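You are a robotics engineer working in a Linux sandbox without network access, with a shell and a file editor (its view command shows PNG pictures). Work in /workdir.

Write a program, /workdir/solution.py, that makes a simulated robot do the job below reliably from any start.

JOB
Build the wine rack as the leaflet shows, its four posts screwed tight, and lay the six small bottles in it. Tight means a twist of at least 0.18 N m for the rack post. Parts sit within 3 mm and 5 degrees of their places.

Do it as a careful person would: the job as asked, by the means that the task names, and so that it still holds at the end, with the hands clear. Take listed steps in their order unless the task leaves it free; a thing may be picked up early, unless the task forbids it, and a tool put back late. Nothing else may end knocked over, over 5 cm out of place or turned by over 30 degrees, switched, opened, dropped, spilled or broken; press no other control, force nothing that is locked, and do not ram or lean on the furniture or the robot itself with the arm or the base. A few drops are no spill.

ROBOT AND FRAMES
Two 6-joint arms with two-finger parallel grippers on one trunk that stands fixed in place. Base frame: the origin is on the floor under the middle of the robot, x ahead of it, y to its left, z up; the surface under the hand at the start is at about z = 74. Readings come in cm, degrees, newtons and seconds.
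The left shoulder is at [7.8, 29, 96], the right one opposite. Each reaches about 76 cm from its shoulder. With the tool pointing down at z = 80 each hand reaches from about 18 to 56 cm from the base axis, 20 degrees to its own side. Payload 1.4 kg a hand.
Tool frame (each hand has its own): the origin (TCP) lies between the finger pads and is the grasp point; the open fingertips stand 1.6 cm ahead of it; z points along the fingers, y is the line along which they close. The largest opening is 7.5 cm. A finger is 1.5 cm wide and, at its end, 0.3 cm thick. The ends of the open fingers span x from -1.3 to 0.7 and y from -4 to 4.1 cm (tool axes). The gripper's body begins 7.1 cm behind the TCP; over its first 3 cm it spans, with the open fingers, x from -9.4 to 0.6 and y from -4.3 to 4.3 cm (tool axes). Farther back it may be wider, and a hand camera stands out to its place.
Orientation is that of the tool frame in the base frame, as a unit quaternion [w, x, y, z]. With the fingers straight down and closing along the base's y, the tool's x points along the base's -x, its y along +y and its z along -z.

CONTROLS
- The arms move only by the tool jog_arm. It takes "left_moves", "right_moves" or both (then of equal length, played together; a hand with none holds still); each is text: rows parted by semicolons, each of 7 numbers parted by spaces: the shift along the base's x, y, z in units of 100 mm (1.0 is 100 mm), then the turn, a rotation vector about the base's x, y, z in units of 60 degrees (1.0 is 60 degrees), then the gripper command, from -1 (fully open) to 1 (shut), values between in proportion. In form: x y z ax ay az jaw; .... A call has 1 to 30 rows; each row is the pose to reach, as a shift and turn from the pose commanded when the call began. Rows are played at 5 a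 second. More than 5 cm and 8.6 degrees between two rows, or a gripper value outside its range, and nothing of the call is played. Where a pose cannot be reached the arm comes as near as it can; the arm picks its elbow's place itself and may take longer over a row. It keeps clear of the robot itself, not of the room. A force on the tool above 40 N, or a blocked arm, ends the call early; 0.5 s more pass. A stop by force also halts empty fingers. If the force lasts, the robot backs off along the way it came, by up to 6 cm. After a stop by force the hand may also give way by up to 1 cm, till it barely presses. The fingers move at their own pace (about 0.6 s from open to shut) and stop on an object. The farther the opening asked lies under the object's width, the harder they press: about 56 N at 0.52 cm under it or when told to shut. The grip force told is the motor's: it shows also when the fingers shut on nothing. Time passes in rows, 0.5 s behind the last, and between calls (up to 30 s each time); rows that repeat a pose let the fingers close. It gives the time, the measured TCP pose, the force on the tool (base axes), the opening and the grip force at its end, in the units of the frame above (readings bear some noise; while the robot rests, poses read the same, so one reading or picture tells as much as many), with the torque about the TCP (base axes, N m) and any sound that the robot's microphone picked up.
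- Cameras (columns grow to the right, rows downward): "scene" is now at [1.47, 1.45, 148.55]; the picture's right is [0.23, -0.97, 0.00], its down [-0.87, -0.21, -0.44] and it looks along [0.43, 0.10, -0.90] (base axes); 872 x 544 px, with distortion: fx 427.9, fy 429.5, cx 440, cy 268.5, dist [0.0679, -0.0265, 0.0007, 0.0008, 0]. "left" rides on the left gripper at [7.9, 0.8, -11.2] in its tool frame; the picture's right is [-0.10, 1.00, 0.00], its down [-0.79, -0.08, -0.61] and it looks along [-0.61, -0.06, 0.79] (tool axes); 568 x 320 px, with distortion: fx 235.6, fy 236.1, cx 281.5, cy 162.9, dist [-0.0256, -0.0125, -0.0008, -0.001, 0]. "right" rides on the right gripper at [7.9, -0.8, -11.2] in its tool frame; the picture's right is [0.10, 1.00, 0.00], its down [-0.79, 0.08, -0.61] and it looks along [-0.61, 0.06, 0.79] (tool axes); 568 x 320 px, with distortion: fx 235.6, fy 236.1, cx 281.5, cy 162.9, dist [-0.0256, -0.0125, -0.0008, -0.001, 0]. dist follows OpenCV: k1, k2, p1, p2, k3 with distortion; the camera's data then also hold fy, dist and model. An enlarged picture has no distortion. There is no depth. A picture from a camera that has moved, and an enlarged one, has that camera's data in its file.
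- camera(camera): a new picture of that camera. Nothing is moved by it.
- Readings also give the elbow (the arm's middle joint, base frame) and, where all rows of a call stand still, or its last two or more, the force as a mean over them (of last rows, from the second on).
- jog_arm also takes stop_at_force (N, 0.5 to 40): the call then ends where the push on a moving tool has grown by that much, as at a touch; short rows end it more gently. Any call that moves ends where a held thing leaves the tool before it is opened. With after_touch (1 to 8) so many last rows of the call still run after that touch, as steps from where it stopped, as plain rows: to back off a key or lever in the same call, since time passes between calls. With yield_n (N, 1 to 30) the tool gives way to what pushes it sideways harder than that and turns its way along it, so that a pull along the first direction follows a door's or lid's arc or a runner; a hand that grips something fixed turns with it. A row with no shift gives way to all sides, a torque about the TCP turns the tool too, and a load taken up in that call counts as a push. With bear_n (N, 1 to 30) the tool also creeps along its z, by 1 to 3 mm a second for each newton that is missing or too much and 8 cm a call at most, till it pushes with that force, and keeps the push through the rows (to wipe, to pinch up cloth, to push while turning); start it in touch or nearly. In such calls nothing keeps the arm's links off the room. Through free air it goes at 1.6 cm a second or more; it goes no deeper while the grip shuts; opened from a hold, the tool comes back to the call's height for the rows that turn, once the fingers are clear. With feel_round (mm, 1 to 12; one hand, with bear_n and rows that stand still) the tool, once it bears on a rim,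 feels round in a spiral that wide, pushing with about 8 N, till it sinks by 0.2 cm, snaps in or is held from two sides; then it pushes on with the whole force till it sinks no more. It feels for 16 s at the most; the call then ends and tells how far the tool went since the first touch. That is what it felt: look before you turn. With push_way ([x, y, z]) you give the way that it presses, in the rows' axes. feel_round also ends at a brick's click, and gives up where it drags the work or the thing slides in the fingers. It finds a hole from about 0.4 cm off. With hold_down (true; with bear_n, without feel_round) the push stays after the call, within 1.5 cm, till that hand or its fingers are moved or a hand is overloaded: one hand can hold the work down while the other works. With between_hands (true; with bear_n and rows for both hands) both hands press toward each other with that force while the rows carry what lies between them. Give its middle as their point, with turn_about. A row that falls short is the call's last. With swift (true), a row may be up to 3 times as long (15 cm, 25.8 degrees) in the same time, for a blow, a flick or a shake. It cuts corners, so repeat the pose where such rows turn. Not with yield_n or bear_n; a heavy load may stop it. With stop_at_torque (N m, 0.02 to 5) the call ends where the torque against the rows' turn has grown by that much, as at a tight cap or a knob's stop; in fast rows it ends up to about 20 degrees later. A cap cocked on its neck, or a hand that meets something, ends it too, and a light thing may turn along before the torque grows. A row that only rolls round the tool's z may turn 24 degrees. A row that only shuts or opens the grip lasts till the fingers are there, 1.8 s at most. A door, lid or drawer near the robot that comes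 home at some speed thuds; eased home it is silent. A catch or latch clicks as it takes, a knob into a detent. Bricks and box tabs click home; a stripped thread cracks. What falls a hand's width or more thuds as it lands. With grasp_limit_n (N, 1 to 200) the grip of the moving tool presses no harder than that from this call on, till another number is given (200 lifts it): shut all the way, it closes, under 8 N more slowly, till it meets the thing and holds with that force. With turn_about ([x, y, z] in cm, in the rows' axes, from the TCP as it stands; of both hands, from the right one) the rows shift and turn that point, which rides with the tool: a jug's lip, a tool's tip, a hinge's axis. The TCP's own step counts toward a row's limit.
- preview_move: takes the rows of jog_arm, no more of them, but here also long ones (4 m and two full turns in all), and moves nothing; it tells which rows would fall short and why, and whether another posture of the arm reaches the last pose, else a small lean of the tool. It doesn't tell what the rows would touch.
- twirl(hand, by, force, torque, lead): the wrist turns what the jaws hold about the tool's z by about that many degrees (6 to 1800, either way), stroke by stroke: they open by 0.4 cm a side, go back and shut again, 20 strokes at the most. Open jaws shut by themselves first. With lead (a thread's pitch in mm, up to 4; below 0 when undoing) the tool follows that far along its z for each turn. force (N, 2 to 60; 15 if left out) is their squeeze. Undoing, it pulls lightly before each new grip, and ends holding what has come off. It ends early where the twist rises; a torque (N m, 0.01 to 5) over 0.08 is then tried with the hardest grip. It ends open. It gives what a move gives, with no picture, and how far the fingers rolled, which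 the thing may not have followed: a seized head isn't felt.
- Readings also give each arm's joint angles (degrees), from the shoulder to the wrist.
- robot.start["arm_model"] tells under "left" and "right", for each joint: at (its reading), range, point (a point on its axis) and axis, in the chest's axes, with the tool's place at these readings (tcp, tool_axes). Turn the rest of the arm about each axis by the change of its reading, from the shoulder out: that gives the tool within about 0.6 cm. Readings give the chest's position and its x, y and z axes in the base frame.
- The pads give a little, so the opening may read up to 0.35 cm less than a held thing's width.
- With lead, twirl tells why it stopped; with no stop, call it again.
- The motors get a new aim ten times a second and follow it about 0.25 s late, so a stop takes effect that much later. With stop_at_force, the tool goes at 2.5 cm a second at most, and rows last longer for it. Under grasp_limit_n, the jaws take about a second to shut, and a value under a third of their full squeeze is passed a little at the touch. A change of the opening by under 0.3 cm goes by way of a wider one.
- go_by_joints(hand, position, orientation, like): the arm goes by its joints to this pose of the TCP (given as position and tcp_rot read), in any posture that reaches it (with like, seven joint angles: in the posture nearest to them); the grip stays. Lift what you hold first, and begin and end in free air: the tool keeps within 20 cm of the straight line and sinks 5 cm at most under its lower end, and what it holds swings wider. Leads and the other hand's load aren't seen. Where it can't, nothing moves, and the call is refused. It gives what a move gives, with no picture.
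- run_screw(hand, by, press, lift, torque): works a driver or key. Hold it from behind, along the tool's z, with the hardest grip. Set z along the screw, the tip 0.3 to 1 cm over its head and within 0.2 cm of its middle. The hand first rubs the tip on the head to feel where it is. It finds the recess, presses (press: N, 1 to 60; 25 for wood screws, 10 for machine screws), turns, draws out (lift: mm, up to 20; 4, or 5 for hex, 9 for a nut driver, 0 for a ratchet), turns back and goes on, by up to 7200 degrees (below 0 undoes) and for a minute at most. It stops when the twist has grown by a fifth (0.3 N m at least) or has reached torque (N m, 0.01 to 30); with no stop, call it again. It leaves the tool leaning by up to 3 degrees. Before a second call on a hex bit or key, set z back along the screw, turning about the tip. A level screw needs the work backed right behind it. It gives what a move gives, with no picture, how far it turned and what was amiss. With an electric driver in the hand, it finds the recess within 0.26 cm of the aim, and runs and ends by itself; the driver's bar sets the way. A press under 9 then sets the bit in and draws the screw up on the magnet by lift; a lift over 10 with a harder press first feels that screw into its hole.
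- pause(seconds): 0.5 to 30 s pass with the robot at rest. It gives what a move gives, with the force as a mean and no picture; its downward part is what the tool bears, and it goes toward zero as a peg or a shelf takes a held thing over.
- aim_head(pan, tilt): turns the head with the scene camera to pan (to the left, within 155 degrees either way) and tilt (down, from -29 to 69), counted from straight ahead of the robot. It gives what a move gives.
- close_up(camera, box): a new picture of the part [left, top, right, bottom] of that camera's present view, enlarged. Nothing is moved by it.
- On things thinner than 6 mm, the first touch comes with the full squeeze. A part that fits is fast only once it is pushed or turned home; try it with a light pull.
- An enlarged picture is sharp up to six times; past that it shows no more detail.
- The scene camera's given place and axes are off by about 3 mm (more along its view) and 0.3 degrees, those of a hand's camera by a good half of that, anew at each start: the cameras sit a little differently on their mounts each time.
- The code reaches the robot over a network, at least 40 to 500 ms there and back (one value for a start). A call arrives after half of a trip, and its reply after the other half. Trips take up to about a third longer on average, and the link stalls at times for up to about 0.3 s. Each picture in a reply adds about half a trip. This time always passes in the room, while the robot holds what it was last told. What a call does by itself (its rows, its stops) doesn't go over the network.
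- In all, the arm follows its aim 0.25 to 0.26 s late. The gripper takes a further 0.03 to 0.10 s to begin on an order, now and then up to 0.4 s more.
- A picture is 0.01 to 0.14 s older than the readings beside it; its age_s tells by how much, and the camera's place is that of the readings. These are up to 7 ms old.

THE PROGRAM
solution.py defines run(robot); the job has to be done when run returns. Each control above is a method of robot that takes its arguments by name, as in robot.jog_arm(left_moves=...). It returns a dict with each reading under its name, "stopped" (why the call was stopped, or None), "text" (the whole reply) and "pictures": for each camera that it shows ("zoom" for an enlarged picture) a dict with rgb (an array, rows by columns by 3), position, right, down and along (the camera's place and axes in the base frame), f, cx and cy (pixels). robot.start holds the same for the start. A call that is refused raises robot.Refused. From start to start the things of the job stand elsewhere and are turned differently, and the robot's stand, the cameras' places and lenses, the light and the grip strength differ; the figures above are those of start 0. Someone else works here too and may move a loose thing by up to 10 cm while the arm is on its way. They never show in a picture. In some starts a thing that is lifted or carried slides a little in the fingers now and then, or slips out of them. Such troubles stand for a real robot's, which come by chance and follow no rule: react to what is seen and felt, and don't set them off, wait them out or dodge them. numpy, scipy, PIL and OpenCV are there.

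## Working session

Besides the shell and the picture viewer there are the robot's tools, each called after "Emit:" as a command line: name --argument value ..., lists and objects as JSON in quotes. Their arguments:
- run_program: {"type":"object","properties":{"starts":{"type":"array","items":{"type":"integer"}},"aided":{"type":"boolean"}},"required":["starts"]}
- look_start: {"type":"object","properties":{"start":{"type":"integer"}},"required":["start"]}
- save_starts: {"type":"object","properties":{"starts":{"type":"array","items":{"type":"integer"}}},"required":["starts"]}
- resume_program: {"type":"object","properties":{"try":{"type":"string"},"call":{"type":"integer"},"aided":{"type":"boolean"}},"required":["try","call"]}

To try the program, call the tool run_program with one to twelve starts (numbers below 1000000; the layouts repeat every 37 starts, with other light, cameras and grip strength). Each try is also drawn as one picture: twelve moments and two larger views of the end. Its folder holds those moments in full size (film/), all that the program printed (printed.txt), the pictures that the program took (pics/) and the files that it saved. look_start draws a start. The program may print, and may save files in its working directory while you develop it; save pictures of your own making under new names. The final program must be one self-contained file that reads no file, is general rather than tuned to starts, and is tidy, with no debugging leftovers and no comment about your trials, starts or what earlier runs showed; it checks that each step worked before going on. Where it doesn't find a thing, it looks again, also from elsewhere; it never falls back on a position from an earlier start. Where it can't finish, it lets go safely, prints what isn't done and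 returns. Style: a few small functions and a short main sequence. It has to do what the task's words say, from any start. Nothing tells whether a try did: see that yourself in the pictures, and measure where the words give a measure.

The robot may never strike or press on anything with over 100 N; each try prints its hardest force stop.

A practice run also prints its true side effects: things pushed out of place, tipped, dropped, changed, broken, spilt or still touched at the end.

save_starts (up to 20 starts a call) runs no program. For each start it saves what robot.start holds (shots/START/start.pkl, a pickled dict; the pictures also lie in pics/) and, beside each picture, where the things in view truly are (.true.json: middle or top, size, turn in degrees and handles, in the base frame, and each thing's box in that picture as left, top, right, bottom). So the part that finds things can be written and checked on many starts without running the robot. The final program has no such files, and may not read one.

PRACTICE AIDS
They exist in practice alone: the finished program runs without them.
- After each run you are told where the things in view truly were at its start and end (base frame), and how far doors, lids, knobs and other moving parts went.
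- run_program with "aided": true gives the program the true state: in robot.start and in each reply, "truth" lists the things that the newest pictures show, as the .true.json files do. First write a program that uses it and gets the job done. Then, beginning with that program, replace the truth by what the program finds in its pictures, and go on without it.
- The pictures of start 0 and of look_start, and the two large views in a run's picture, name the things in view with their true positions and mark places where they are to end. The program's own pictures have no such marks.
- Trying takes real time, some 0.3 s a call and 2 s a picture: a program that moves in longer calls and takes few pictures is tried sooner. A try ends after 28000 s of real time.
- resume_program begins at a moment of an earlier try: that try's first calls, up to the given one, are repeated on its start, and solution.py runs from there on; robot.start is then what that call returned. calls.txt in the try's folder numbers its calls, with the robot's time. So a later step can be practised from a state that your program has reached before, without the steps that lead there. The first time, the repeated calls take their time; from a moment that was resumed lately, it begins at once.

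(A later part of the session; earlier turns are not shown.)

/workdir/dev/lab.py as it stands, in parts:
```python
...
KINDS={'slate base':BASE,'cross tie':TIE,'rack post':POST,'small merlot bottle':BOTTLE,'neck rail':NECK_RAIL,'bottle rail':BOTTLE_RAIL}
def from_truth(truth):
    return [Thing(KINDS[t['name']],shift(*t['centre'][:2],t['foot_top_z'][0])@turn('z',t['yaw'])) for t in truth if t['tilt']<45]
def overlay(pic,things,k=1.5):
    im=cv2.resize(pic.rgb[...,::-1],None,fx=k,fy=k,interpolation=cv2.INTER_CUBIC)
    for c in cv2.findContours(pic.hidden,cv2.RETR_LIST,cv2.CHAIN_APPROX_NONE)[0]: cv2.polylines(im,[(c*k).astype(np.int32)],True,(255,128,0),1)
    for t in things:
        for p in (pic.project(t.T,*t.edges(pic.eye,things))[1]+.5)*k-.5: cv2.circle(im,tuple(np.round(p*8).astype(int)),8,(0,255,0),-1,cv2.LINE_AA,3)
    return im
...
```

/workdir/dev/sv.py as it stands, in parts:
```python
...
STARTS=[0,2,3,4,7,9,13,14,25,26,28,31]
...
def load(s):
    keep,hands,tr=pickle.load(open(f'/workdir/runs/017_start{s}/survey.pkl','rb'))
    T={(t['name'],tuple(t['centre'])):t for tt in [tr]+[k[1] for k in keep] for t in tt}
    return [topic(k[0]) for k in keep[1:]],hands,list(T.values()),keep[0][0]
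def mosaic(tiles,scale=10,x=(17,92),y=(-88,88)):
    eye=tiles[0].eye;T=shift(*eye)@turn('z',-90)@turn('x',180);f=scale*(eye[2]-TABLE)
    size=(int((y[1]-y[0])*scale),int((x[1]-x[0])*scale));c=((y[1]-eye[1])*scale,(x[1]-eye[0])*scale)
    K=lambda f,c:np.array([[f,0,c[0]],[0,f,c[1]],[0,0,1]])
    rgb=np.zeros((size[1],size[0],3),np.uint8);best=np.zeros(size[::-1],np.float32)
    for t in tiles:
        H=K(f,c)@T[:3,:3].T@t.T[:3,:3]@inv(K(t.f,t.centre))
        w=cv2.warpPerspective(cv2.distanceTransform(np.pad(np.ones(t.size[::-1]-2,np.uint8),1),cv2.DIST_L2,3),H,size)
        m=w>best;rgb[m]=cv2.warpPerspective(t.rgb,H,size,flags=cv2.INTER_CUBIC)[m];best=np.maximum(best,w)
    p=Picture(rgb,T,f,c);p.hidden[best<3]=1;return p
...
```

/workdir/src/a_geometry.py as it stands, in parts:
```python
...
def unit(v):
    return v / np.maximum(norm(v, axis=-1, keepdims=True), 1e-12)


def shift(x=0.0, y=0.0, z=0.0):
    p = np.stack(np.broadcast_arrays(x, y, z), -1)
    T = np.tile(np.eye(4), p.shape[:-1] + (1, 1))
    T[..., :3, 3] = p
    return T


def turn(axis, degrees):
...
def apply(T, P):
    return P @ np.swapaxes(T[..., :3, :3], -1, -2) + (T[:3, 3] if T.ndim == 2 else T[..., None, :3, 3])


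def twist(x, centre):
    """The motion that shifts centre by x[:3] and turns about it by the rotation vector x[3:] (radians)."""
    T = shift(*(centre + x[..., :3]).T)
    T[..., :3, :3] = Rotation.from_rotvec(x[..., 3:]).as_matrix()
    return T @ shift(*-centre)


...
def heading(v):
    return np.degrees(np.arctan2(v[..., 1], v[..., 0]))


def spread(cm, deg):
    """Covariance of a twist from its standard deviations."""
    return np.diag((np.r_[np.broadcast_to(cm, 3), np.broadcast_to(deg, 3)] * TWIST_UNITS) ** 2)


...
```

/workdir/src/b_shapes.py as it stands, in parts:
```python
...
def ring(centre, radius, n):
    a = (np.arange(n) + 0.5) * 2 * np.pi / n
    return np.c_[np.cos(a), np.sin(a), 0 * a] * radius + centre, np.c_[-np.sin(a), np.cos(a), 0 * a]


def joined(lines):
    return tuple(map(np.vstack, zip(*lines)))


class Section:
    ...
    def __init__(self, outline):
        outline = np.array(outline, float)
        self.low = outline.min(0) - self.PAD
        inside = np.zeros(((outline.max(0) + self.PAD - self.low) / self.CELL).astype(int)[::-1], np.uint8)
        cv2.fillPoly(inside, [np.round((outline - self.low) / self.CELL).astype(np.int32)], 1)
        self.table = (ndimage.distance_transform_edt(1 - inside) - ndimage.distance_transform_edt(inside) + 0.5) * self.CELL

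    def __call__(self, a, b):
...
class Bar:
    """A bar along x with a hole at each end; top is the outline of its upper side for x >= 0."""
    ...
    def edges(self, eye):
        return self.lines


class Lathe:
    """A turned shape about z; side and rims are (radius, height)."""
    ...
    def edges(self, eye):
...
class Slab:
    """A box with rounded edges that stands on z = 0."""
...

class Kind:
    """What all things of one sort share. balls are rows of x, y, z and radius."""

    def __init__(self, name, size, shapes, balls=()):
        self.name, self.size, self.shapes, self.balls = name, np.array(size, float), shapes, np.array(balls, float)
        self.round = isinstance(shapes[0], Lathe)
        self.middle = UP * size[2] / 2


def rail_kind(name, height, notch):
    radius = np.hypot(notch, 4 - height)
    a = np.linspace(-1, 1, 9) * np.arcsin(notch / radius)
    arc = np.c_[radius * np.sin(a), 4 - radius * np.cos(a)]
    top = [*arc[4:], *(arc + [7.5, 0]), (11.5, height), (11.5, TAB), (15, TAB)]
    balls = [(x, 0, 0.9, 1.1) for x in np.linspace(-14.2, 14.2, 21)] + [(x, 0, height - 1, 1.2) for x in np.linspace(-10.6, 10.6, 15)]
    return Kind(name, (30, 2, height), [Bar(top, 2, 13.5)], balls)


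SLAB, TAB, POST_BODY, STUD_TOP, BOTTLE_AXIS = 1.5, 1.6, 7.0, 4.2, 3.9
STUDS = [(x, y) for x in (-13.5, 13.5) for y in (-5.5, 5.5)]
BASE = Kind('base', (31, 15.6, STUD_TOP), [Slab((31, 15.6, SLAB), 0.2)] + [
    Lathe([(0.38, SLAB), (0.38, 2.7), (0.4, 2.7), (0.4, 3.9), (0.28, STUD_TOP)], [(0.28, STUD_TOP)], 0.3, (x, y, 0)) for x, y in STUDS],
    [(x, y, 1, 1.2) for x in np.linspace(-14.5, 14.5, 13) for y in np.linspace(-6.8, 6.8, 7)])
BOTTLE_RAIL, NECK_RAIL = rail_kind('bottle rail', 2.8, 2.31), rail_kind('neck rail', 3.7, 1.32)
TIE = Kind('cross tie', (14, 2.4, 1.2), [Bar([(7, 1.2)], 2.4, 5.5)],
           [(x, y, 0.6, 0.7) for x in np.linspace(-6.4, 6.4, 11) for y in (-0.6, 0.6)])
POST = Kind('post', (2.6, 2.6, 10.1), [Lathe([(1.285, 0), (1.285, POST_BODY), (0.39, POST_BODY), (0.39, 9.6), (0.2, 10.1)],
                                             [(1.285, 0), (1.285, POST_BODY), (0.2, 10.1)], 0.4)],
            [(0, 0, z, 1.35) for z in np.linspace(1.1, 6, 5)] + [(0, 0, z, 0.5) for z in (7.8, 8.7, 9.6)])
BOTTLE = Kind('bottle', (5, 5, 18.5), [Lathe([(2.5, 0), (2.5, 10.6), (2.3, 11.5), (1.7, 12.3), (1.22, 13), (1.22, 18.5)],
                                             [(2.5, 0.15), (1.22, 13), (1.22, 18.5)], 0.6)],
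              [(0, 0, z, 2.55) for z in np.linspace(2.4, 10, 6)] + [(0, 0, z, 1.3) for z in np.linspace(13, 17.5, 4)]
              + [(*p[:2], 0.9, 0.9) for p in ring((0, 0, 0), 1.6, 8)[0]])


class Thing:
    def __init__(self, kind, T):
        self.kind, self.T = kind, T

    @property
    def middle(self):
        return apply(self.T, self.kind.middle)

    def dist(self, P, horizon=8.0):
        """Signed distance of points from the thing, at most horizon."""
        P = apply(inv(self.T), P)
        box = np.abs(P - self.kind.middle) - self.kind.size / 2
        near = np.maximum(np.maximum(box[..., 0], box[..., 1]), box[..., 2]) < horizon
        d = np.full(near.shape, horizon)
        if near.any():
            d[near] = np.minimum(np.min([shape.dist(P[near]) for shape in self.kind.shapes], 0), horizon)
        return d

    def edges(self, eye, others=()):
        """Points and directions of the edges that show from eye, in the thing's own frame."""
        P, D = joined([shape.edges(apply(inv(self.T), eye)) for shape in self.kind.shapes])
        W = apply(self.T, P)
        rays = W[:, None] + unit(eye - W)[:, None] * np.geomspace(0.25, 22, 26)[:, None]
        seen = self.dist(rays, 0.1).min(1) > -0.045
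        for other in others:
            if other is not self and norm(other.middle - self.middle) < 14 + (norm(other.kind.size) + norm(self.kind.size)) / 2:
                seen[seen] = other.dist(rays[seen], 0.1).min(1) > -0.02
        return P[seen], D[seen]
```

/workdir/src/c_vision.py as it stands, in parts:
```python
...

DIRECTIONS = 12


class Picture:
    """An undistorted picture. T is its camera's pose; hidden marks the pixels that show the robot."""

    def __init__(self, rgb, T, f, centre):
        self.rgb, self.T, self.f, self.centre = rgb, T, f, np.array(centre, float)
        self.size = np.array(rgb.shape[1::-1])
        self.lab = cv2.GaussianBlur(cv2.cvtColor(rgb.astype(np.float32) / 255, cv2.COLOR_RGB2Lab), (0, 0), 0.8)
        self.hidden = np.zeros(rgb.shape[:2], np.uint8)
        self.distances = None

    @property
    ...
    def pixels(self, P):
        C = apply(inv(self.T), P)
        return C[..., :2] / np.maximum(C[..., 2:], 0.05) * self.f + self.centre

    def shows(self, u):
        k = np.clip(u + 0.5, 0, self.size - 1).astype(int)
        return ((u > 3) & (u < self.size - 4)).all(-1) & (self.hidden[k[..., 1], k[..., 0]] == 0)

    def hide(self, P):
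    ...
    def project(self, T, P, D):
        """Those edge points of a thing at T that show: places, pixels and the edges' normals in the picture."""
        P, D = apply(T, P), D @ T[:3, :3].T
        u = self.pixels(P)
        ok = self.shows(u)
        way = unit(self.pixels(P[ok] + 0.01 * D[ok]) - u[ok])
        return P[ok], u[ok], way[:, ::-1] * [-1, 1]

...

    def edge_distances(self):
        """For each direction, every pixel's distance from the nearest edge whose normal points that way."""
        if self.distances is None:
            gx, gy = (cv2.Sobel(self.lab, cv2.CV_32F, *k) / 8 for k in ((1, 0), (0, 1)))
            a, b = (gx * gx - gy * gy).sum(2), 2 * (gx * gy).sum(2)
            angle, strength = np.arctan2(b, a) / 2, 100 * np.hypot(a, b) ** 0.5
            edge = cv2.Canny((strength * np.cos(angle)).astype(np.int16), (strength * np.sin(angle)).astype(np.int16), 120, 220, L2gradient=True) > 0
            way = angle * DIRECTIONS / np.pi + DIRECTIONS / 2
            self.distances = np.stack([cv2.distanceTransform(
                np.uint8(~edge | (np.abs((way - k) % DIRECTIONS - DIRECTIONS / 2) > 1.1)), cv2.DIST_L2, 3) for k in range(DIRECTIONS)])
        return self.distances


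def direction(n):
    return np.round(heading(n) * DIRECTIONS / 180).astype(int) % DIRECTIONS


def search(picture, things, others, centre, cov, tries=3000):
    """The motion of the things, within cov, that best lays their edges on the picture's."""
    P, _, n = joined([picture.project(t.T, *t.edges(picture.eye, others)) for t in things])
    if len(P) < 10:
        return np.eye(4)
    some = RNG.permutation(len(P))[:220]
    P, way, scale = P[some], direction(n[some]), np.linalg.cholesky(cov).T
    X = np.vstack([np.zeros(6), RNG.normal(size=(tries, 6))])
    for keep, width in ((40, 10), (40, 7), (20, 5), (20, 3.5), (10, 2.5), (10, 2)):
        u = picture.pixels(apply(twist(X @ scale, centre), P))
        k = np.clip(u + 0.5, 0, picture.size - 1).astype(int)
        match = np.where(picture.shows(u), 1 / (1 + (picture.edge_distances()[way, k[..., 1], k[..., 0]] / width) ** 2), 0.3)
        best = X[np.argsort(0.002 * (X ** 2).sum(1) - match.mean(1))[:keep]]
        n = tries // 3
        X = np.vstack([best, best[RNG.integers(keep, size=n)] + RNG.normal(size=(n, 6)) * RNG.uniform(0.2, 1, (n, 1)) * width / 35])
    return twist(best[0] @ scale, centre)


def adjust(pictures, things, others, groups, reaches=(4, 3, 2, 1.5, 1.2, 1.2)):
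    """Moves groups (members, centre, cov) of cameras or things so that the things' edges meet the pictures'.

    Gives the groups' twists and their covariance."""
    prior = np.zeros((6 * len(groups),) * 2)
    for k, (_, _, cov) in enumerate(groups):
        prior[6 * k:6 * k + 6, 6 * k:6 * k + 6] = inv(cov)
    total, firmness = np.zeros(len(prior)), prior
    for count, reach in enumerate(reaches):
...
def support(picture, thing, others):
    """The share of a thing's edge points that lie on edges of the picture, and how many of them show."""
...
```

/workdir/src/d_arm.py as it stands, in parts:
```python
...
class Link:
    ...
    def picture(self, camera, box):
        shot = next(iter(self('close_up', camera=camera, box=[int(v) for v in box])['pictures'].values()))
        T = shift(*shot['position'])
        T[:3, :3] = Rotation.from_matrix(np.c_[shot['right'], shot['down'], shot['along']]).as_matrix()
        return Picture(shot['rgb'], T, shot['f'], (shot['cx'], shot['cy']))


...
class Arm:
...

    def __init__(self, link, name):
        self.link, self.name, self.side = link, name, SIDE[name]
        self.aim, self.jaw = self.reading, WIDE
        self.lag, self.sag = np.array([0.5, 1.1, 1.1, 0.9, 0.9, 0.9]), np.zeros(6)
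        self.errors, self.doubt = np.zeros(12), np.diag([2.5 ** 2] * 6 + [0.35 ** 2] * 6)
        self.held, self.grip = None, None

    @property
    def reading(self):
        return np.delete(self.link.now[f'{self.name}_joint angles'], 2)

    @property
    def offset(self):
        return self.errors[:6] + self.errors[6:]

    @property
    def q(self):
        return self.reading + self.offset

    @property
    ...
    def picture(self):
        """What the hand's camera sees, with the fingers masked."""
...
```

View /workdir/dev/t.png

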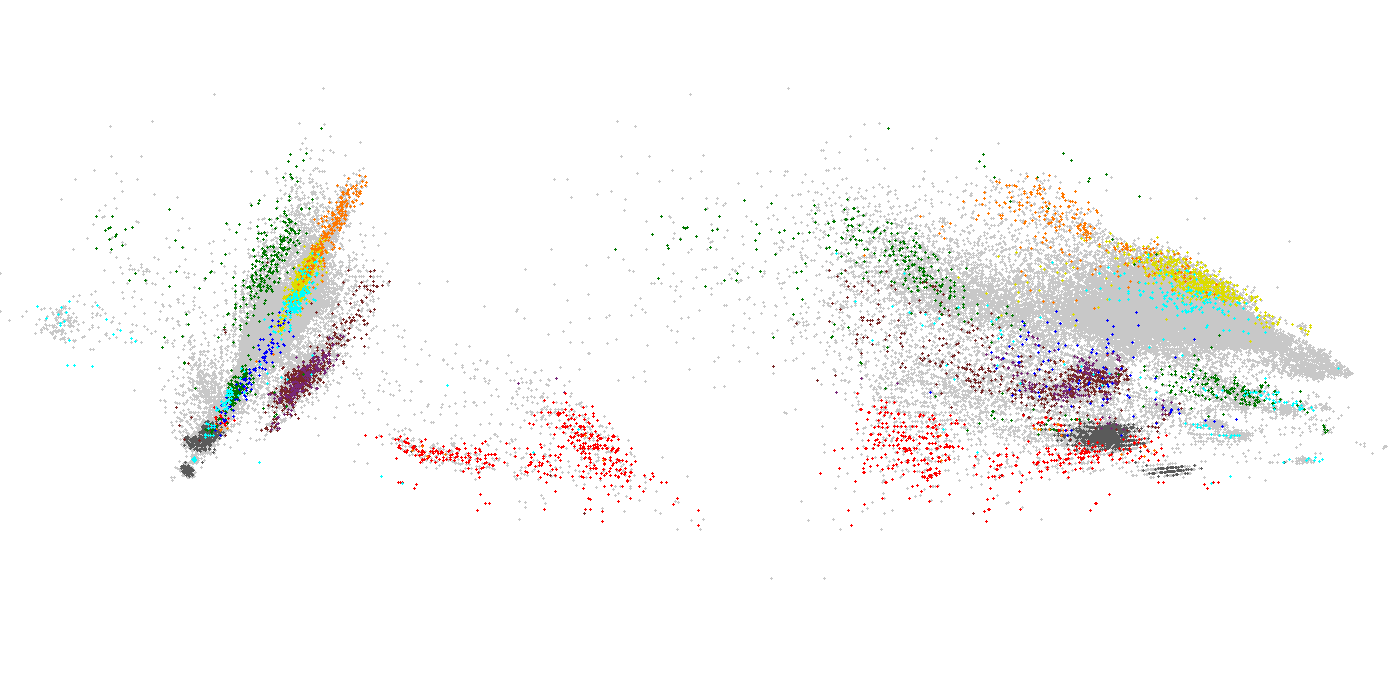

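```bash
cd /workdir/dev; cat > t1.py <<'E'
from sv import *
# leaflet and board sizes
for s in STARTS:
    tiles,hands,tr,full=load(s);m=mosaic(tiles);th=from_truth(tr);T0=m.T
    adjust([m],th,th,[([m],T0[:3,3],spread(.4,.4))],(10,8,5,3,2,1.5))
    l=np.log(cv2.blur(m.rgb,(3,3)).astype(np.float32)+6);g=l[...,1]-l[...,2];br=l.mean(-1)
    ref=np.median(g[350:650,500:1200][g[350:650,500:1200]>.2]);rb=np.median(br[350:650,500:1200])
    w=((g-ref<-.17)&(br>rb+.05)).astype(np.uint8);w[:110]=0;w[420:]=0;w[:,:480]=0
    w=cv2.morphologyEx(w,cv2.MORPH_CLOSE,np.ones((9,9)))
    c=max(cv2.findContours(w,0,1)[0],key=cv2.contourArea);q=cv2.approxPolyDP(cv2.convexHull(c),12,True)[:,0].astype(float)
    if len(q)!=4: print(s,'x',len(q));continue
    q=q[np.argsort(q[:,1])];top=q[:2][np.argsort(q[:2,0])];bot=q[2:][np.argsort(q[2:,0])]
    ray=lambda u:np.c_[(u-m.centre)/m.f,np.ones(len(u))]@m.T[:3,:3].T
    B=m.eye+ray(bot)*((74-m.eye[2])/ray(bot)[:,2:]);d=unit(np.cross(*np.cross(ray(bot),ray(top))));d*=np.sign(d[2])
    print(s,B.mean(0),norm(B[0]-B[1]).round(1),heading(B[0]-B[1]).round(1),'lean',np.degrees(np.arccos(d[2])).round(1))
ims=[cv2.resize(mosaic(load(s)[0]).rgb[...,::-1],None,fx=.45,fy=.45,interpolation=cv2.INTER_AREA) for s in (0,2,4,7,9,13,26,28)]
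cv2.imwrite('t.png',np.vstack([np.hstack(ims[i:i+2]) for i in (0,2,4,6)]))
E
python t1.py
```

```text
0 [59.54  0.53 74.  ] 42.1 88.0 lean 29.2
2 [66.39 -7.55 74.  ] 42.2 89.9 lean 28.9
3 [ 57.25 -19.41  74.  ] 42.1 90.4 lean 29.1
4 [68.08 -2.88 74.  ] 42.3 80.4 lean 29.7
7 [63.63 -1.38 74.  ] 41.1 91.6 lean 20.0
9 [61.35  2.49 74.  ] 42.1 90.2 lean 29.0
13 [69.74  2.69 74.  ] 41.9 82.8 lean 22.1
14 [ 59.54 -15.47  74.  ] 42.2 81.5 lean 29.0
25 [64.36  7.19 74.  ] 41.9 82.4 lean 27.3
26 [56.34 -2.48 74.  ] 42.3 89.8 lean 29.9
28 [67.8  -2.57 74.  ] 41.4 90.4 lean 19.8
31 [61.27  2.39 74.  ] 41.9 90.2 lean 27.5
```

View /workdir/dev/t.png

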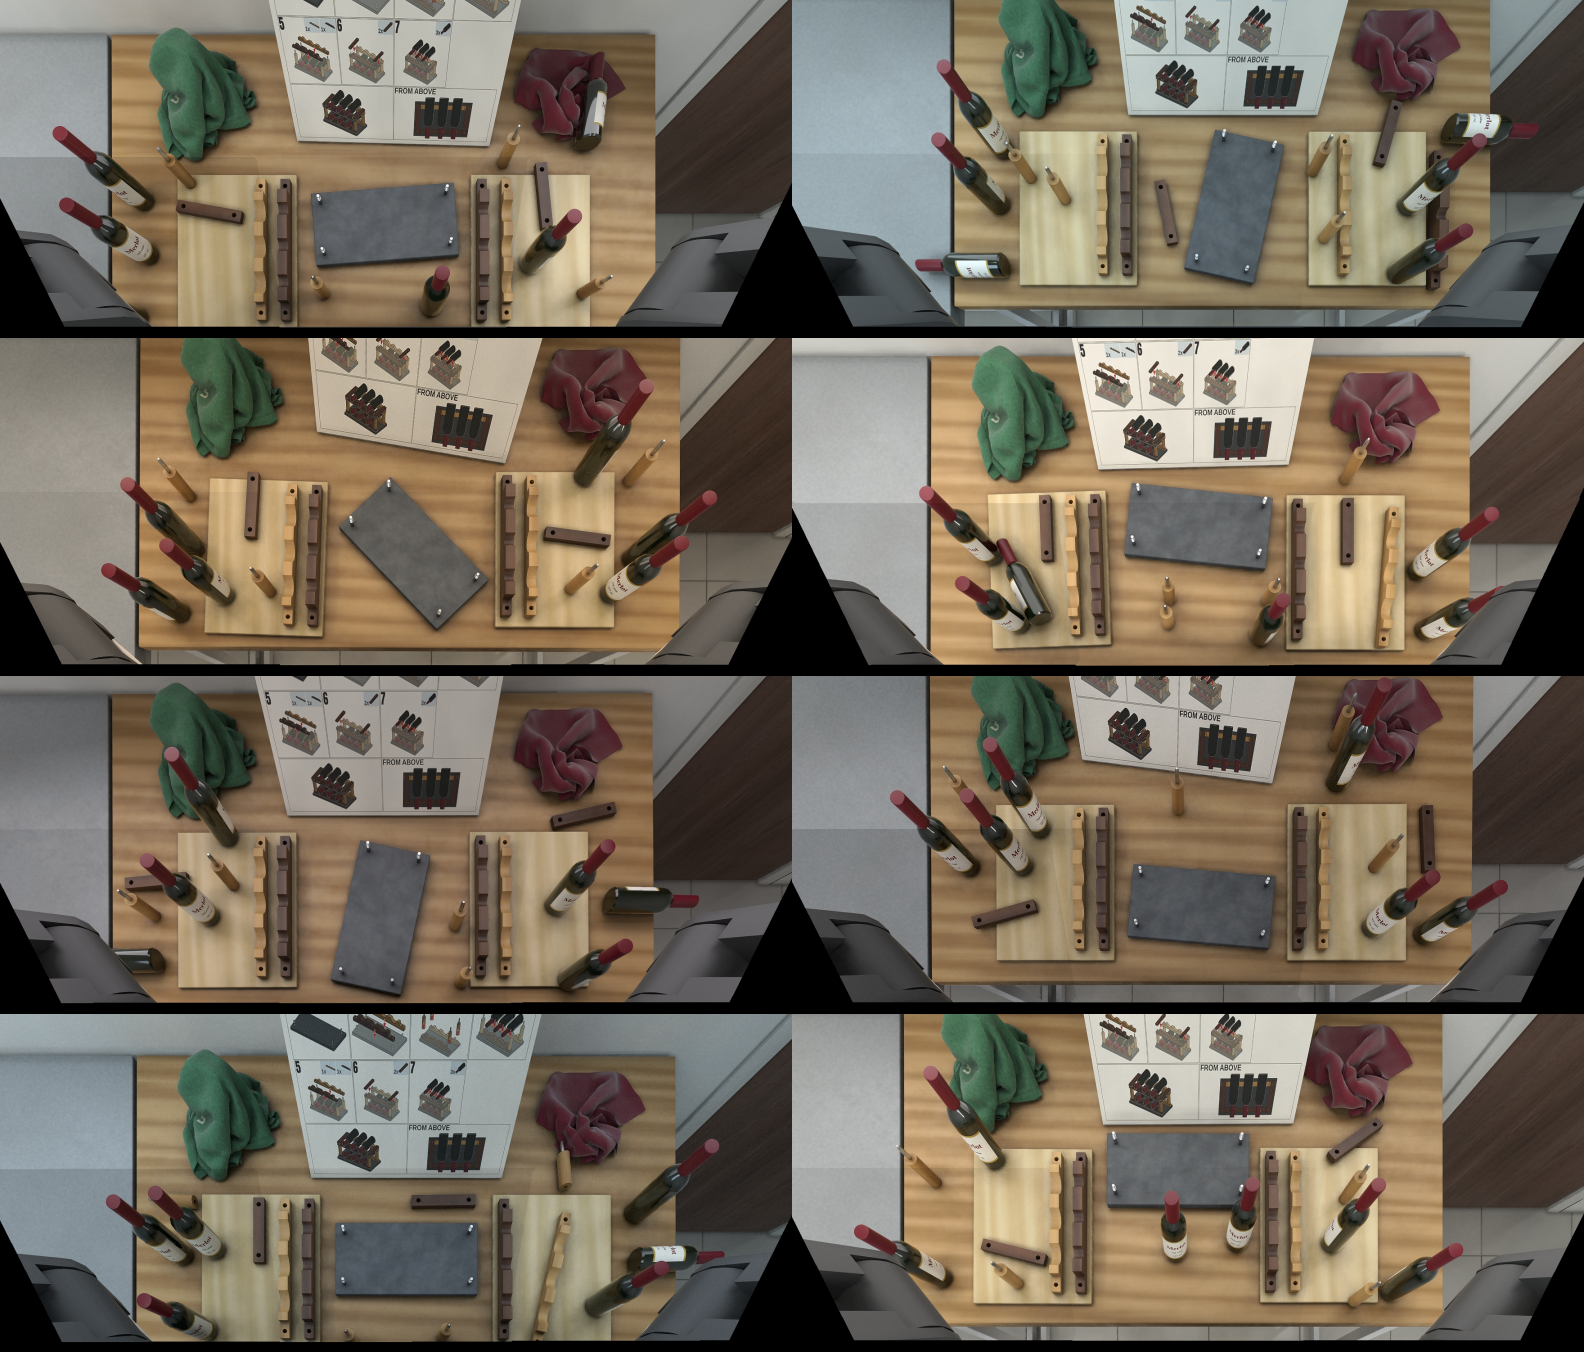

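```bash
cd /workdir; python - <<'E'
import re
s=open('src/b_shapes.py').read()
i=s.index('class Kind:');j=s.index('class Thing:')
s=s[:i]+'''class Kind:
    """What all things of one sort share.

    balls: rows of x, y, z and radius that fill it. paint: for each colour, points that show it.
    rests: the poses in which it may be found on a level surface. count: how many there are."""

    def __init__(self, name, size, shapes, balls=(), paint=None, rests=(np.eye(4),), count=1):
        self.name, self.size, self.shapes, self.balls = name, np.array(size, float), shapes, np.array(balls, float)
        self.paint, self.rests, self.count = paint, rests, count
        self.round = isinstance(shapes[0], Lathe)
        self.middle = UP * size[2] / 2


def grid(*axes):
    return np.array(list(itertools.product(*map(np.atleast_1d, axes))), float)


def toppled(axis, width, height):
    return shift(z=width / 2) @ turn(axis, -90) @ shift(z=-height / 2)


def rail_kind(name, colour, height, notch):
    radius = np.hypot(notch, 4 - height)
    a = np.linspace(-1, 1, 9) * np.arcsin(notch / radius)
    arc = np.c_[radius * np.sin(a), 4 - radius * np.cos(a)]
    top = [*arc[4:], *(arc + [7.5, 0]), (11.5, height), (11.5, TAB), (15, TAB)]
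    balls = np.r_[grid(np.linspace(-14.2, 14.2, 21), 0, 0.9, 1.1), grid(np.linspace(-10.6, 10.6, 15), 0, height - 1, 1.2)]
    return Kind(name, (30, 2, height), [Bar(top, 2, 13.5)], balls, {colour: grid(np.linspace(-12, 12, 9), 0, 1)},
                (np.eye(4), toppled('x', 2, height)), 2)


SLAB, TAB, POST_BODY, STUD_TOP, BOTTLE_AXIS, BOTTLE_SHIFT = 1.5, 1.6, 7.0, 4.2, 3.9, 9.62
STUDS = grid((-13.5, 13.5), (-5.5, 5.5), 0)
BASE = Kind('base', (31, 15.6, STUD_TOP), [Slab((31, 15.6, SLAB), 0.2)] + [
    Lathe([(0.38, SLAB), (0.38, 2.7), (0.4, 2.7), (0.4, 3.9), (0.28, STUD_TOP)], [(0.28, STUD_TOP)], 0.3, at) for at in STUDS],
    grid(np.linspace(-14.5, 14.5, 17), np.linspace(-6.8, 6.8, 9), 0.75, 1), {'slate': grid((-12, -4, 4, 12), (-5, 0, 5), SLAB)})
BOTTLE_RAIL, NECK_RAIL = rail_kind('bottle rail', 'oak', 2.8, 2.31), rail_kind('neck rail', 'walnut', 3.7, 1.32)
TIE = Kind('cross tie', (14, 2.4, 1.2), [Bar([(7, 1.2)], 2.4, 5.5)], grid(np.linspace(-6.4, 6.4, 11), (-0.6, 0.6), 0.6, 0.7),
           {'walnut': grid((-4, -2, 0, 2, 4), 0, 0.7)}, (np.eye(4), toppled('x', 2.4, 1.2)), 2)
POST = Kind('post', (2.6, 2.6, 10.1), [Lathe([(1.285, 0), (1.285, POST_BODY), (0.39, POST_BODY), (0.39, 9.6), (0.2, 10.1)],
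                                             [(1.285, 0), (1.285, POST_BODY), (0.2, 10.1)], 0.4)],
            np.r_[grid(0, 0, np.linspace(1.1, 6, 5), 1.35), grid(0, 0, (7.8, 8.7, 9.6), 0.5)],
            {'steel': grid(0, 0, (9, 9.3, 9.6)), 'oak': grid(0, 0, (1, 2.5, 4, 5.5))}, (np.eye(4), toppled('y', 2.6, 10.1)), 4)
BOTTLE = Kind('bottle', (5, 5, 18.5), [Lathe([(2.5, 0), (2.5, 10.6), (2.3, 11.5), (1.7, 12.3), (1.22, 13), (1.22, 18.5)],
                                             [(2.5, 0.15), (1.22, 13), (1.22, 18.5)], 0.6)],
              [*grid(0, 0, np.linspace(2.4, 10, 6), 2.55), *grid(0, 0, np.linspace(13, 17.5, 4), 1.3),
               *np.c_[ring(UP * 0.9, 1.6, 8)[0], np.full(8, 0.9)]],
              {'glass': grid(0, 0, (1, 3, 5, 7, 9, 10.5)), 'red': grid(0, 0, (15, 16, 17, 18))}, (np.eye(4), toppled('y', 5, 18.5)), 6)
BOARD = Kind('board', (33.5, 26, 0.8), [Slab((33.5, 26, 0.8), 0.05)], paint={'birch': grid((-12, -4, 4, 12), (-10, -3, 3, 10), 0.8)}, count=2)
LEAFLET = Kind('leaflet', (45, 42, 0.4), [Slab((45, 42, 0.4), 0.05)], grid(np.linspace(-20, 20, 11), np.linspace(-18, 18, 11), 0, 2.8),
               {'paper': grid((-21, -17, -12), (-19, -12, 0, 19), 0.4)}, [turn('y', -a) @ shift(22.5) for a in (62, 69)])
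LOOSE = (BOTTLE, NECK_RAIL, BOTTLE_RAIL, TIE, POST)


'''+s[j:]
s=s.replace('''    def dist(self, P, horizon=8.0):''','''    @property
    def balls(self):
        return apply(self.T, self.kind.balls[:, :3]), self.kind.balls[:, 3]

    def dist(self, P, horizon=8.0):''')
s=s.replace("+ 0.5) * self.CELL\n","+ 0.5).astype(np.float32) * self.CELL\n")
open('src/b_shapes.py','w').write(s)

s=open('src/c_vision.py').read()
s=s.replace('''DIRECTIONS = 12
''','''DIRECTIONS = 12
# Bounds of brightness, redness and yellowness (logarithms), counted from the table's wood.
COLOURS = {'slate': [((-0.8, -0.2, -0.6), (0.35, 0.0, -0.22))],
           'walnut': [((-1.5, 0.02, -0.4), (0.25, 0.26, 0.12))],
           'oak': [((-1.1, -0.08, -0.07), (0.7, 0.07, 0.45))],
           'birch': [((0.05, -0.12, -0.25), (0.9, 0.0, 0.12))],
           'red': [((-1.8, 0.22, -0.8), (0.4, 1.5, 0.1))],
           'steel': [((-1.2, -0.2, -0.6), (1.0, 0.0, -0.05))],
           'paper': [((0.0, -0.2, -0.5), (1.2, 0.0, -0.14))],
           'glass': [((-4, -1, -1), (-0.45, 0.02, 0.5)), ((-4, -1, -1), (1.2, 0.04, -0.12))]}
''')
s=s.replace("self.distances = None\n","self.distances = self.tones = None\n")
s=s.replace('''    def shows(self, u):
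        k = np.clip(u + 0.5, 0, self.size - 1).astype(int)
        return ((u > 3) & (u < self.size - 4)).all(-1) & (self.hidden[k[..., 1], k[..., 0]] == 0)
''','''    def places(self, u, z):
        """Where the rays of these pixels reach the height z."""
        rays = np.c_[(u - self.centre) / self.f, np.ones(len(u))] @ self.T[:3, :3].T
        return self.eye + rays * (z - self.eye[2]) / np.minimum(rays[:, 2:], -0.01)

    def cells(self, u):
        return tuple(np.clip(u[..., k] + 0.5, 0, self.size[k] - 1).astype(int) for k in (1, 0))

    def shows(self, u):
        return self.hidden[self.cells(u)] == 0

    def hide_balls(self, centres, radii):
        depth = apply(inv(self.T), centres)[:, 2]
        ahead = depth > radii + 1
        for u, r in zip(self.pixels(centres[ahead]), self.f * radii[ahead] / depth[ahead]):
            cv2.circle(self.hidden, tuple(u.astype(int)), int(r) + 1, 1, -1)
''')
s=s.replace("self.hidden = np.zeros(rgb.shape[:2], np.uint8)","self.hidden = np.pad(np.zeros(self.size[::-1] - 8, np.uint8), 4, constant_values=1)")
i=s.index('    def edge_distances');j=s.index('def adjust')
s=s[:i]+'''    def edge_distances(self):
        """For each direction, every pixel's distance (in quarters) from the nearest edge whose normal points that way."""
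        gx, gy = (cv2.Sobel(self.lab, cv2.CV_32F, *k, scale=1 / 8) for k in ((1, 0), (0, 1)))
        a, b = (gx * gx - gy * gy).sum(2), 2 * (gx * gy).sum(2)
        angle, strength = np.arctan2(b, a) / 2, 100 * np.hypot(a, b) ** 0.5
        edge = cv2.Canny((strength * np.cos(angle)).astype(np.int16), (strength * np.sin(angle)).astype(np.int16), 120, 220, L2gradient=True) > 0
        way = angle * DIRECTIONS / np.pi + DIRECTIONS / 2
        return np.stack([cv2.convertScaleAbs(np.minimum(cv2.distanceTransform(
            np.uint8(~edge | (np.abs((way - k) % DIRECTIONS - DIRECTIONS / 2) > 1.1)), cv2.DIST_L2, 3), 63), alpha=4) for k in range(DIRECTIONS)])

    def match(self, u, n, width):
        """How well each row of pixels with normals n lies on the picture's edges, from 0 to 1."""
        if self.distances is None:
            self.distances = self.edge_distances()
        cells, way = self.cells(u), np.round(heading(n) * DIRECTIONS / 180).astype(int) % DIRECTIONS
        return np.where(self.hidden[cells], 0.35, 1 / (1 + (self.distances[(way, *cells)] / (4 * width)) ** 2)).mean(-1)

    def painted(self, colour, P):
        """For each row of points, the share that has this colour; a hidden point counts half."""
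        if self.tones is None:
            self.tones = np.log(cv2.blur(self.rgb, (3, 3)) + np.float32(6)) @ np.float32([[1 / 3, 1, 0], [1 / 3, -1.42, 1], [1 / 3, 0.42, -1]])
            some = self.tones[::5, ::5]
            self.tones -= np.median(some[(some[..., 2] > 0.2) & (np.abs(some[..., 1] - 0.07) < 0.1) & (some[..., 0] > 3.7)], 0)
        cells = self.cells(self.pixels(P))
        tone = self.tones[cells]
        fits = np.any([((tone > low) & (tone < high)).all(-1) for low, high in COLOURS[colour]], 0)
        return np.where(self.hidden[cells], 0.5, fits).mean(-1)


def mosaic(tiles, low=(15, -88), high=(92, 88), scale=10):
    """Pictures from one place, joined into one that looks straight down and covers this part of the table."""
    def lens(p):
        return np.array([[p.f, 0, p.centre[0]], [0, p.f, p.centre[1]], [0, 0, 1]]) @ p.T[:3, :3].T

    eye, size = tiles[0].eye, (np.subtract(high, low) * scale)[::-1].tolist()
    view = Picture(np.zeros((9, 9, 3), np.uint8), shift(*eye) @ turn('z', -90) @ turn('x', 180), scale * (eye[2] - TABLE), (high - eye[:2])[::-1] * scale)
    total, weights = np.zeros((*size[::-1], 3), np.float32), np.zeros(size[::-1], np.float32)
    for tile in tiles:
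        H = lens(view) @ inv(lens(tile))
        weight = cv2.warpPerspective(cv2.distanceTransform(np.pad(np.ones(tile.size[::-1] - 4, np.uint8), 2), cv2.DIST_L2, 3), H, size)
        total += cv2.warpPerspective(tile.rgb, H, size, flags=cv2.INTER_CUBIC) * weight[..., None]
        weights += weight
    view = Picture(np.uint8(total / np.maximum(weights, 1e-3)[..., None]), view.T, view.f, view.centre)
    view.hidden[weights < 3] = 1
    return view


def search(picture, things, others, centre, cov, tries=2400):
    """The motion of the things, within cov, that best lays their edges on the picture's."""
    P, _, n = joined([picture.project(t.T, *t.edges(picture.eye, others)) for t in things])
    if len(P) < 10:
        return np.eye(4)
    some = RNG.permutation(len(P))[:180]
    P, n, scale = P[some], n[some], np.linalg.cholesky(cov).T
    X = np.vstack([np.zeros(6), RNG.normal(size=(tries, 6))])
    for keep, width in ((40, 10), (40, 7), (20, 5), (20, 3.5), (10, 2.5), (10, 2)):
        match = picture.match(picture.pixels(apply(twist(X @ scale, centre), P)), n, width)
        best = X[np.argsort(0.002 * (X ** 2).sum(1) - match)[:keep]]
        more = tries // 3
        X = np.vstack([best, best[RNG.integers(keep, size=more)] + RNG.normal(size=(more, 6)) * RNG.uniform(0.2, 1, (more, 1)) * width / 35])
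    return twist(best[0] @ scale, centre)


'''+s[j:]
open('src/c_vision.py','w').write(s)
E
git init -q . 2>/dev/null; mv src/d_arm.py src/e_arm.py; mv src/e_cell.py src/f_cell.py
cat > src/d_find.py <<'E'


# ---------------------------------------------------------------- finding things

def level(P, flats):
    """Height of the surface under each point: the table, a board or the base."""
    z = np.full(P.shape[:-1], TABLE)
    for flat in flats:
        over = (np.abs(apply(inv(flat.T), P)[..., :2]) < flat.kind.size[:2] / 2).all(-1)
        z[over] = TABLE + (SLAB if flat.kind is BASE else flat.kind.size[2])
    return z


def facing(kind, T, eye):
    """Round things are turned about their axis so that their x points toward the eye."""
    return T @ turn('z', heading(((eye - T[..., :3, 3])[..., None, :] @ T[..., :3, :3])[..., 0, :])) if kind.round else T


def put_down(kind, rest, x, y, yaw, flats):
    """The pose that a thing takes there; one that lies across a board's edge is tilted."""
    T = shift(x, y, TABLE) @ turn('z', yaw)
    if kind not in LOOSE or kind.round and rest[2, 2] > 0.9:
        return shift(z=level(T[:3, 3], flats) - TABLE if kind in LOOSE else 0) @ T @ rest
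    centres, radii = apply(rest, kind.balls[:, :3]), kind.balls[:, 3]
    lowest, weight = centres[:, 2] - radii, np.average(centres[:, 0], weights=radii ** 3)
    slopes = np.linspace(-0.15, 0.15, 31)
    lifts = (level(apply(T, centres), flats) - TABLE - lowest + lowest.min() - slopes[:, None] * centres[:, 0]).max(1)
    best = np.argmin(lifts + slopes * weight + 0.3 * np.abs(slopes))
    return T @ shift(z=lifts[best]) @ turn('y', -np.degrees(slopes[best])) @ rest


def paint_share(picture, kind, T):
    return np.prod([0.15 + 0.85 * picture.painted(colour, apply(T, P)) for colour, P in kind.paint.items()], 0)


def guesses(picture, kind, rest, keep):
    """The likeliest x, y and yaw for a thing that rests in this way."""
    standing = kind.round and rest[2, 2] > 0.9
    model = Thing(kind, rest)
    P, D = model.edges(np.array([50.0, 0, 70]) if standing else np.array([-30.0 * (kind is LEAFLET), 0, 150]))
    scale, turning = picture.f / (picture.eye[2] - TABLE), 0 if standing else 115 / kind.size.max()

    def poses(X):
        return facing(kind, shift(X[:, 0], X[:, 1], TABLE + 0.4) @ turn('z', X[:, 2]) @ rest, picture.eye)

    def rate(X, count, width):
        T, some = poses(X), RNG.permutation(len(P))[:count]
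        paint = paint_share(picture, kind, T)
        ok = paint > 0.3
        u = picture.pixels(apply(T[ok], P[some]))
        way = picture.pixels(apply(T[ok], P[some] + 0.1 * D[some])) - u
        paint[ok] = picture.match(u, way[..., ::-1] * [-1, 1], width * scale) * paint[ok] ** 0.5
        return paint * ok

    n = 40000 if standing else 160000
    X = np.c_[picture.places(RNG.uniform(0, picture.size, (n, 2)), TABLE)[:, :2], RNG.uniform(-180, 180, n) / (12 if kind is LEAFLET else 1)]
    X = X[(X[:, 0] > 12) & (X[:, 0] < 82) & (np.abs(X[:, 1]) < 76)]
    for cells, count, width in ((500, 20, 0.9), (150, 40, 0.5), (40, 70, 0.3), (20, 110, 0.2), (keep, 150, 0.15)):
        scores = np.concatenate([rate(part, count, width) for part in np.array_split(X, 1 + len(X) // 6000)])
        X = X[np.argsort(-scores)[:20 * cells]]
        best = X[np.sort(np.unique(np.floor(X[:, :2] / (3 if cells > 100 else 4)) @ [1, 100], return_index=True)[1])[:cells]]
        X = np.repeat(best, 30, 0)
        X += RNG.normal(size=X.shape) * [width, width, width * turning] * (np.arange(len(X))[:, None] % 30) / 22
    return best


def sliding(cm, deg):
    """Covariance for a thing that may have slid on its surface."""
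    return spread([cm, cm, 0.02], [0.15, 0.15, deg])


def refine(picture, thing, others, cov, reaches=(4, 3, 2, 1.5, 1.2)):
    """Fits one thing to a picture. Gives how sure it is that the thing is there, and the share of it that shows."""
    adjust([picture], [thing], others, [([thing], thing.middle, cov)], reaches)
    share, count = support(picture, thing, others)
    return share * paint_share(picture, thing.kind, thing.T) ** 0.5, count / max(1, len(thing.edges(picture.eye)[0]))


def overlaps(thing, others):
    if thing.kind is BOARD:
        return any(t.kind is BOARD and norm(t.middle - thing.middle) < 25 for t in others)
    centres, radii = thing.balls
    return any((t.dist(centres, 3) < 0.5 * radii - 0.3).mean() > 0.08 for t in others if t.kind is not BOARD)


def find(picture, known, kinds):
    """Adds to known the things of these kinds that it lacks and that show in the picture."""
    def trial(kind, rest, x, y, yaw):
        flats = [t for t in known if t.kind in (BOARD, BASE)]
        thing = Thing(kind, shift(x, y, TABLE + 0.4) @ turn('z', yaw) @ rest)
        rise = put_down(kind, rest, x, y, yaw, flats) @ inv(thing.T)
        x, y = picture.places(picture.pixels(thing.middle[None]), apply(rise, thing.middle)[2])[0, :2] - thing.middle[:2] + [x, y]
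        thing.T = put_down(kind, rest, x, y, yaw, flats)
        return thing

    def merit(thing):
        if overlaps(thing, known):
            return 0
        sure, shown = refine(picture, thing, known, spread(0.5, 2) if thing.kind is LEAFLET else sliding(0.4, 2))
        return sure * min(1, 0.55 + shown) * (shown > 0.2)

    def cover(thing):
        if thing.kind not in (BOARD, BASE):
            picture.hide_balls(*thing.balls)

    hidden = picture.hidden.copy()
    for thing in known:
        cover(thing)
    for kind in kinds:
        for _ in range(2):
            lacking = kind.count - sum(t.kind is kind for t in known)
            trials = [trial(kind, rest, *X) for rest in kind.rests * bool(lacking) for X in guesses(picture, kind, rest, 2 * lacking + 2)]
            merits = {thing: merit(thing) for thing in trials}
            while lacking and merits:
                best = max(merits, key=merits.get)
                before, merits[best] = merits[best], merit(best)
                if merits[best] > before - 0.05:
                    best.merit = merits.pop(best)
                    if best.merit < 0.5:
                        break
                    known.append(best)
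                    cover(best)
                    lacking -= 1
    picture.hidden = hidden
E
cd dev; python - <<'E'
s=open('sv.py').read()
s=s[:s.index('def mosaic')];open('sv.py','w').write(s)
E
cat > t2.py <<'E'
from sv import *
import sys
ims=[]
for s in map(int,sys.argv[1:]) if sys.argv[1:] else STARTS:
    tiles,hands,tr,full=load(s);t0=time.process_time();m=mosaic(tiles);known=[]
    find(m,known,(BASE,LEAFLET,BOARD)+LOOSE)
    used=time.process_time()-t0;out=[];left=list(tr)
    for t in known:
        c=[r for r in left if KINDS[r['name']] is t.kind];d=[norm(t.middle-r['centre']) for r in c]
        if d and min(d)<2: left.remove(c[np.argmin(d)]);out.append(f'{t.merit:.2f}')
        else: out.append(f'[{t.kind.name} {t.middle.round()} {t.merit:.2f}]')
    print(s,f'{used:.1f}s',len(known),' '.join(out),'MISS',[(r['name'],r['centre']) for r in left])
    ims.append(cv2.resize(overlay(m,known,1),None,fx=.8,fy=.8,interpolation=cv2.INTER_AREA))
cv2.imwrite('t.png',np.vstack(ims[:3]))
E
export OMP_NUM_THREADS=1; python t2.py 3 14 25
```

```text
3 17.4s 18 0.88 [leaflet [ 68. -19.  94.] 0.96] [board [ 35. -44.  74.] 0.67] [board [ 70. -14.  74.] 0.64] 0.86 0.86 0.78 0.76 0.58 0.78 [neck rail [75.  1. 76.] 0.72] 0.90 0.73 0.98 0.88 0.93 0.92 [post [ 71. -44.  75.] 0.53] MISS [('neck rail', [42.4, -63.6, 75.9]), ('small merlot bottle', [19.4, -51.5, 84.0]), ('rack post', [26.2, -54.6, 79.8]), ('rack post', [19.9, -3.9, 75.3])]
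14 17.5s 18 0.92 [leaflet [ 71. -17.  94.] 0.93] [board [ 35. -44.  74.] 0.71] [board [ 81. -33.  74.] 0.61] 0.90 0.67 0.61 0.57 [bottle [ 68. -52.  76.] 0.52] 0.94 0.74 0.95 0.77 0.97 0.94 0.99 0.93 0.87 MISS [('small merlot bottle', [20.5, -52.5, 84.0]), ('small merlot bottle', [65.6, -51.5, 76.8])]
25 17.2s 20 0.76 [leaflet [75.  6. 93.] 0.96] [board [ 39. -28.  74.] 0.82] [board [39. 34. 74.] 0.67] 0.81 0.80 0.78 0.74 0.74 0.58 0.85 0.85 0.91 0.91 0.91 0.89 0.96 [post [ 31. -36.  80.] 0.96] 0.91 0.82 MISS []
```

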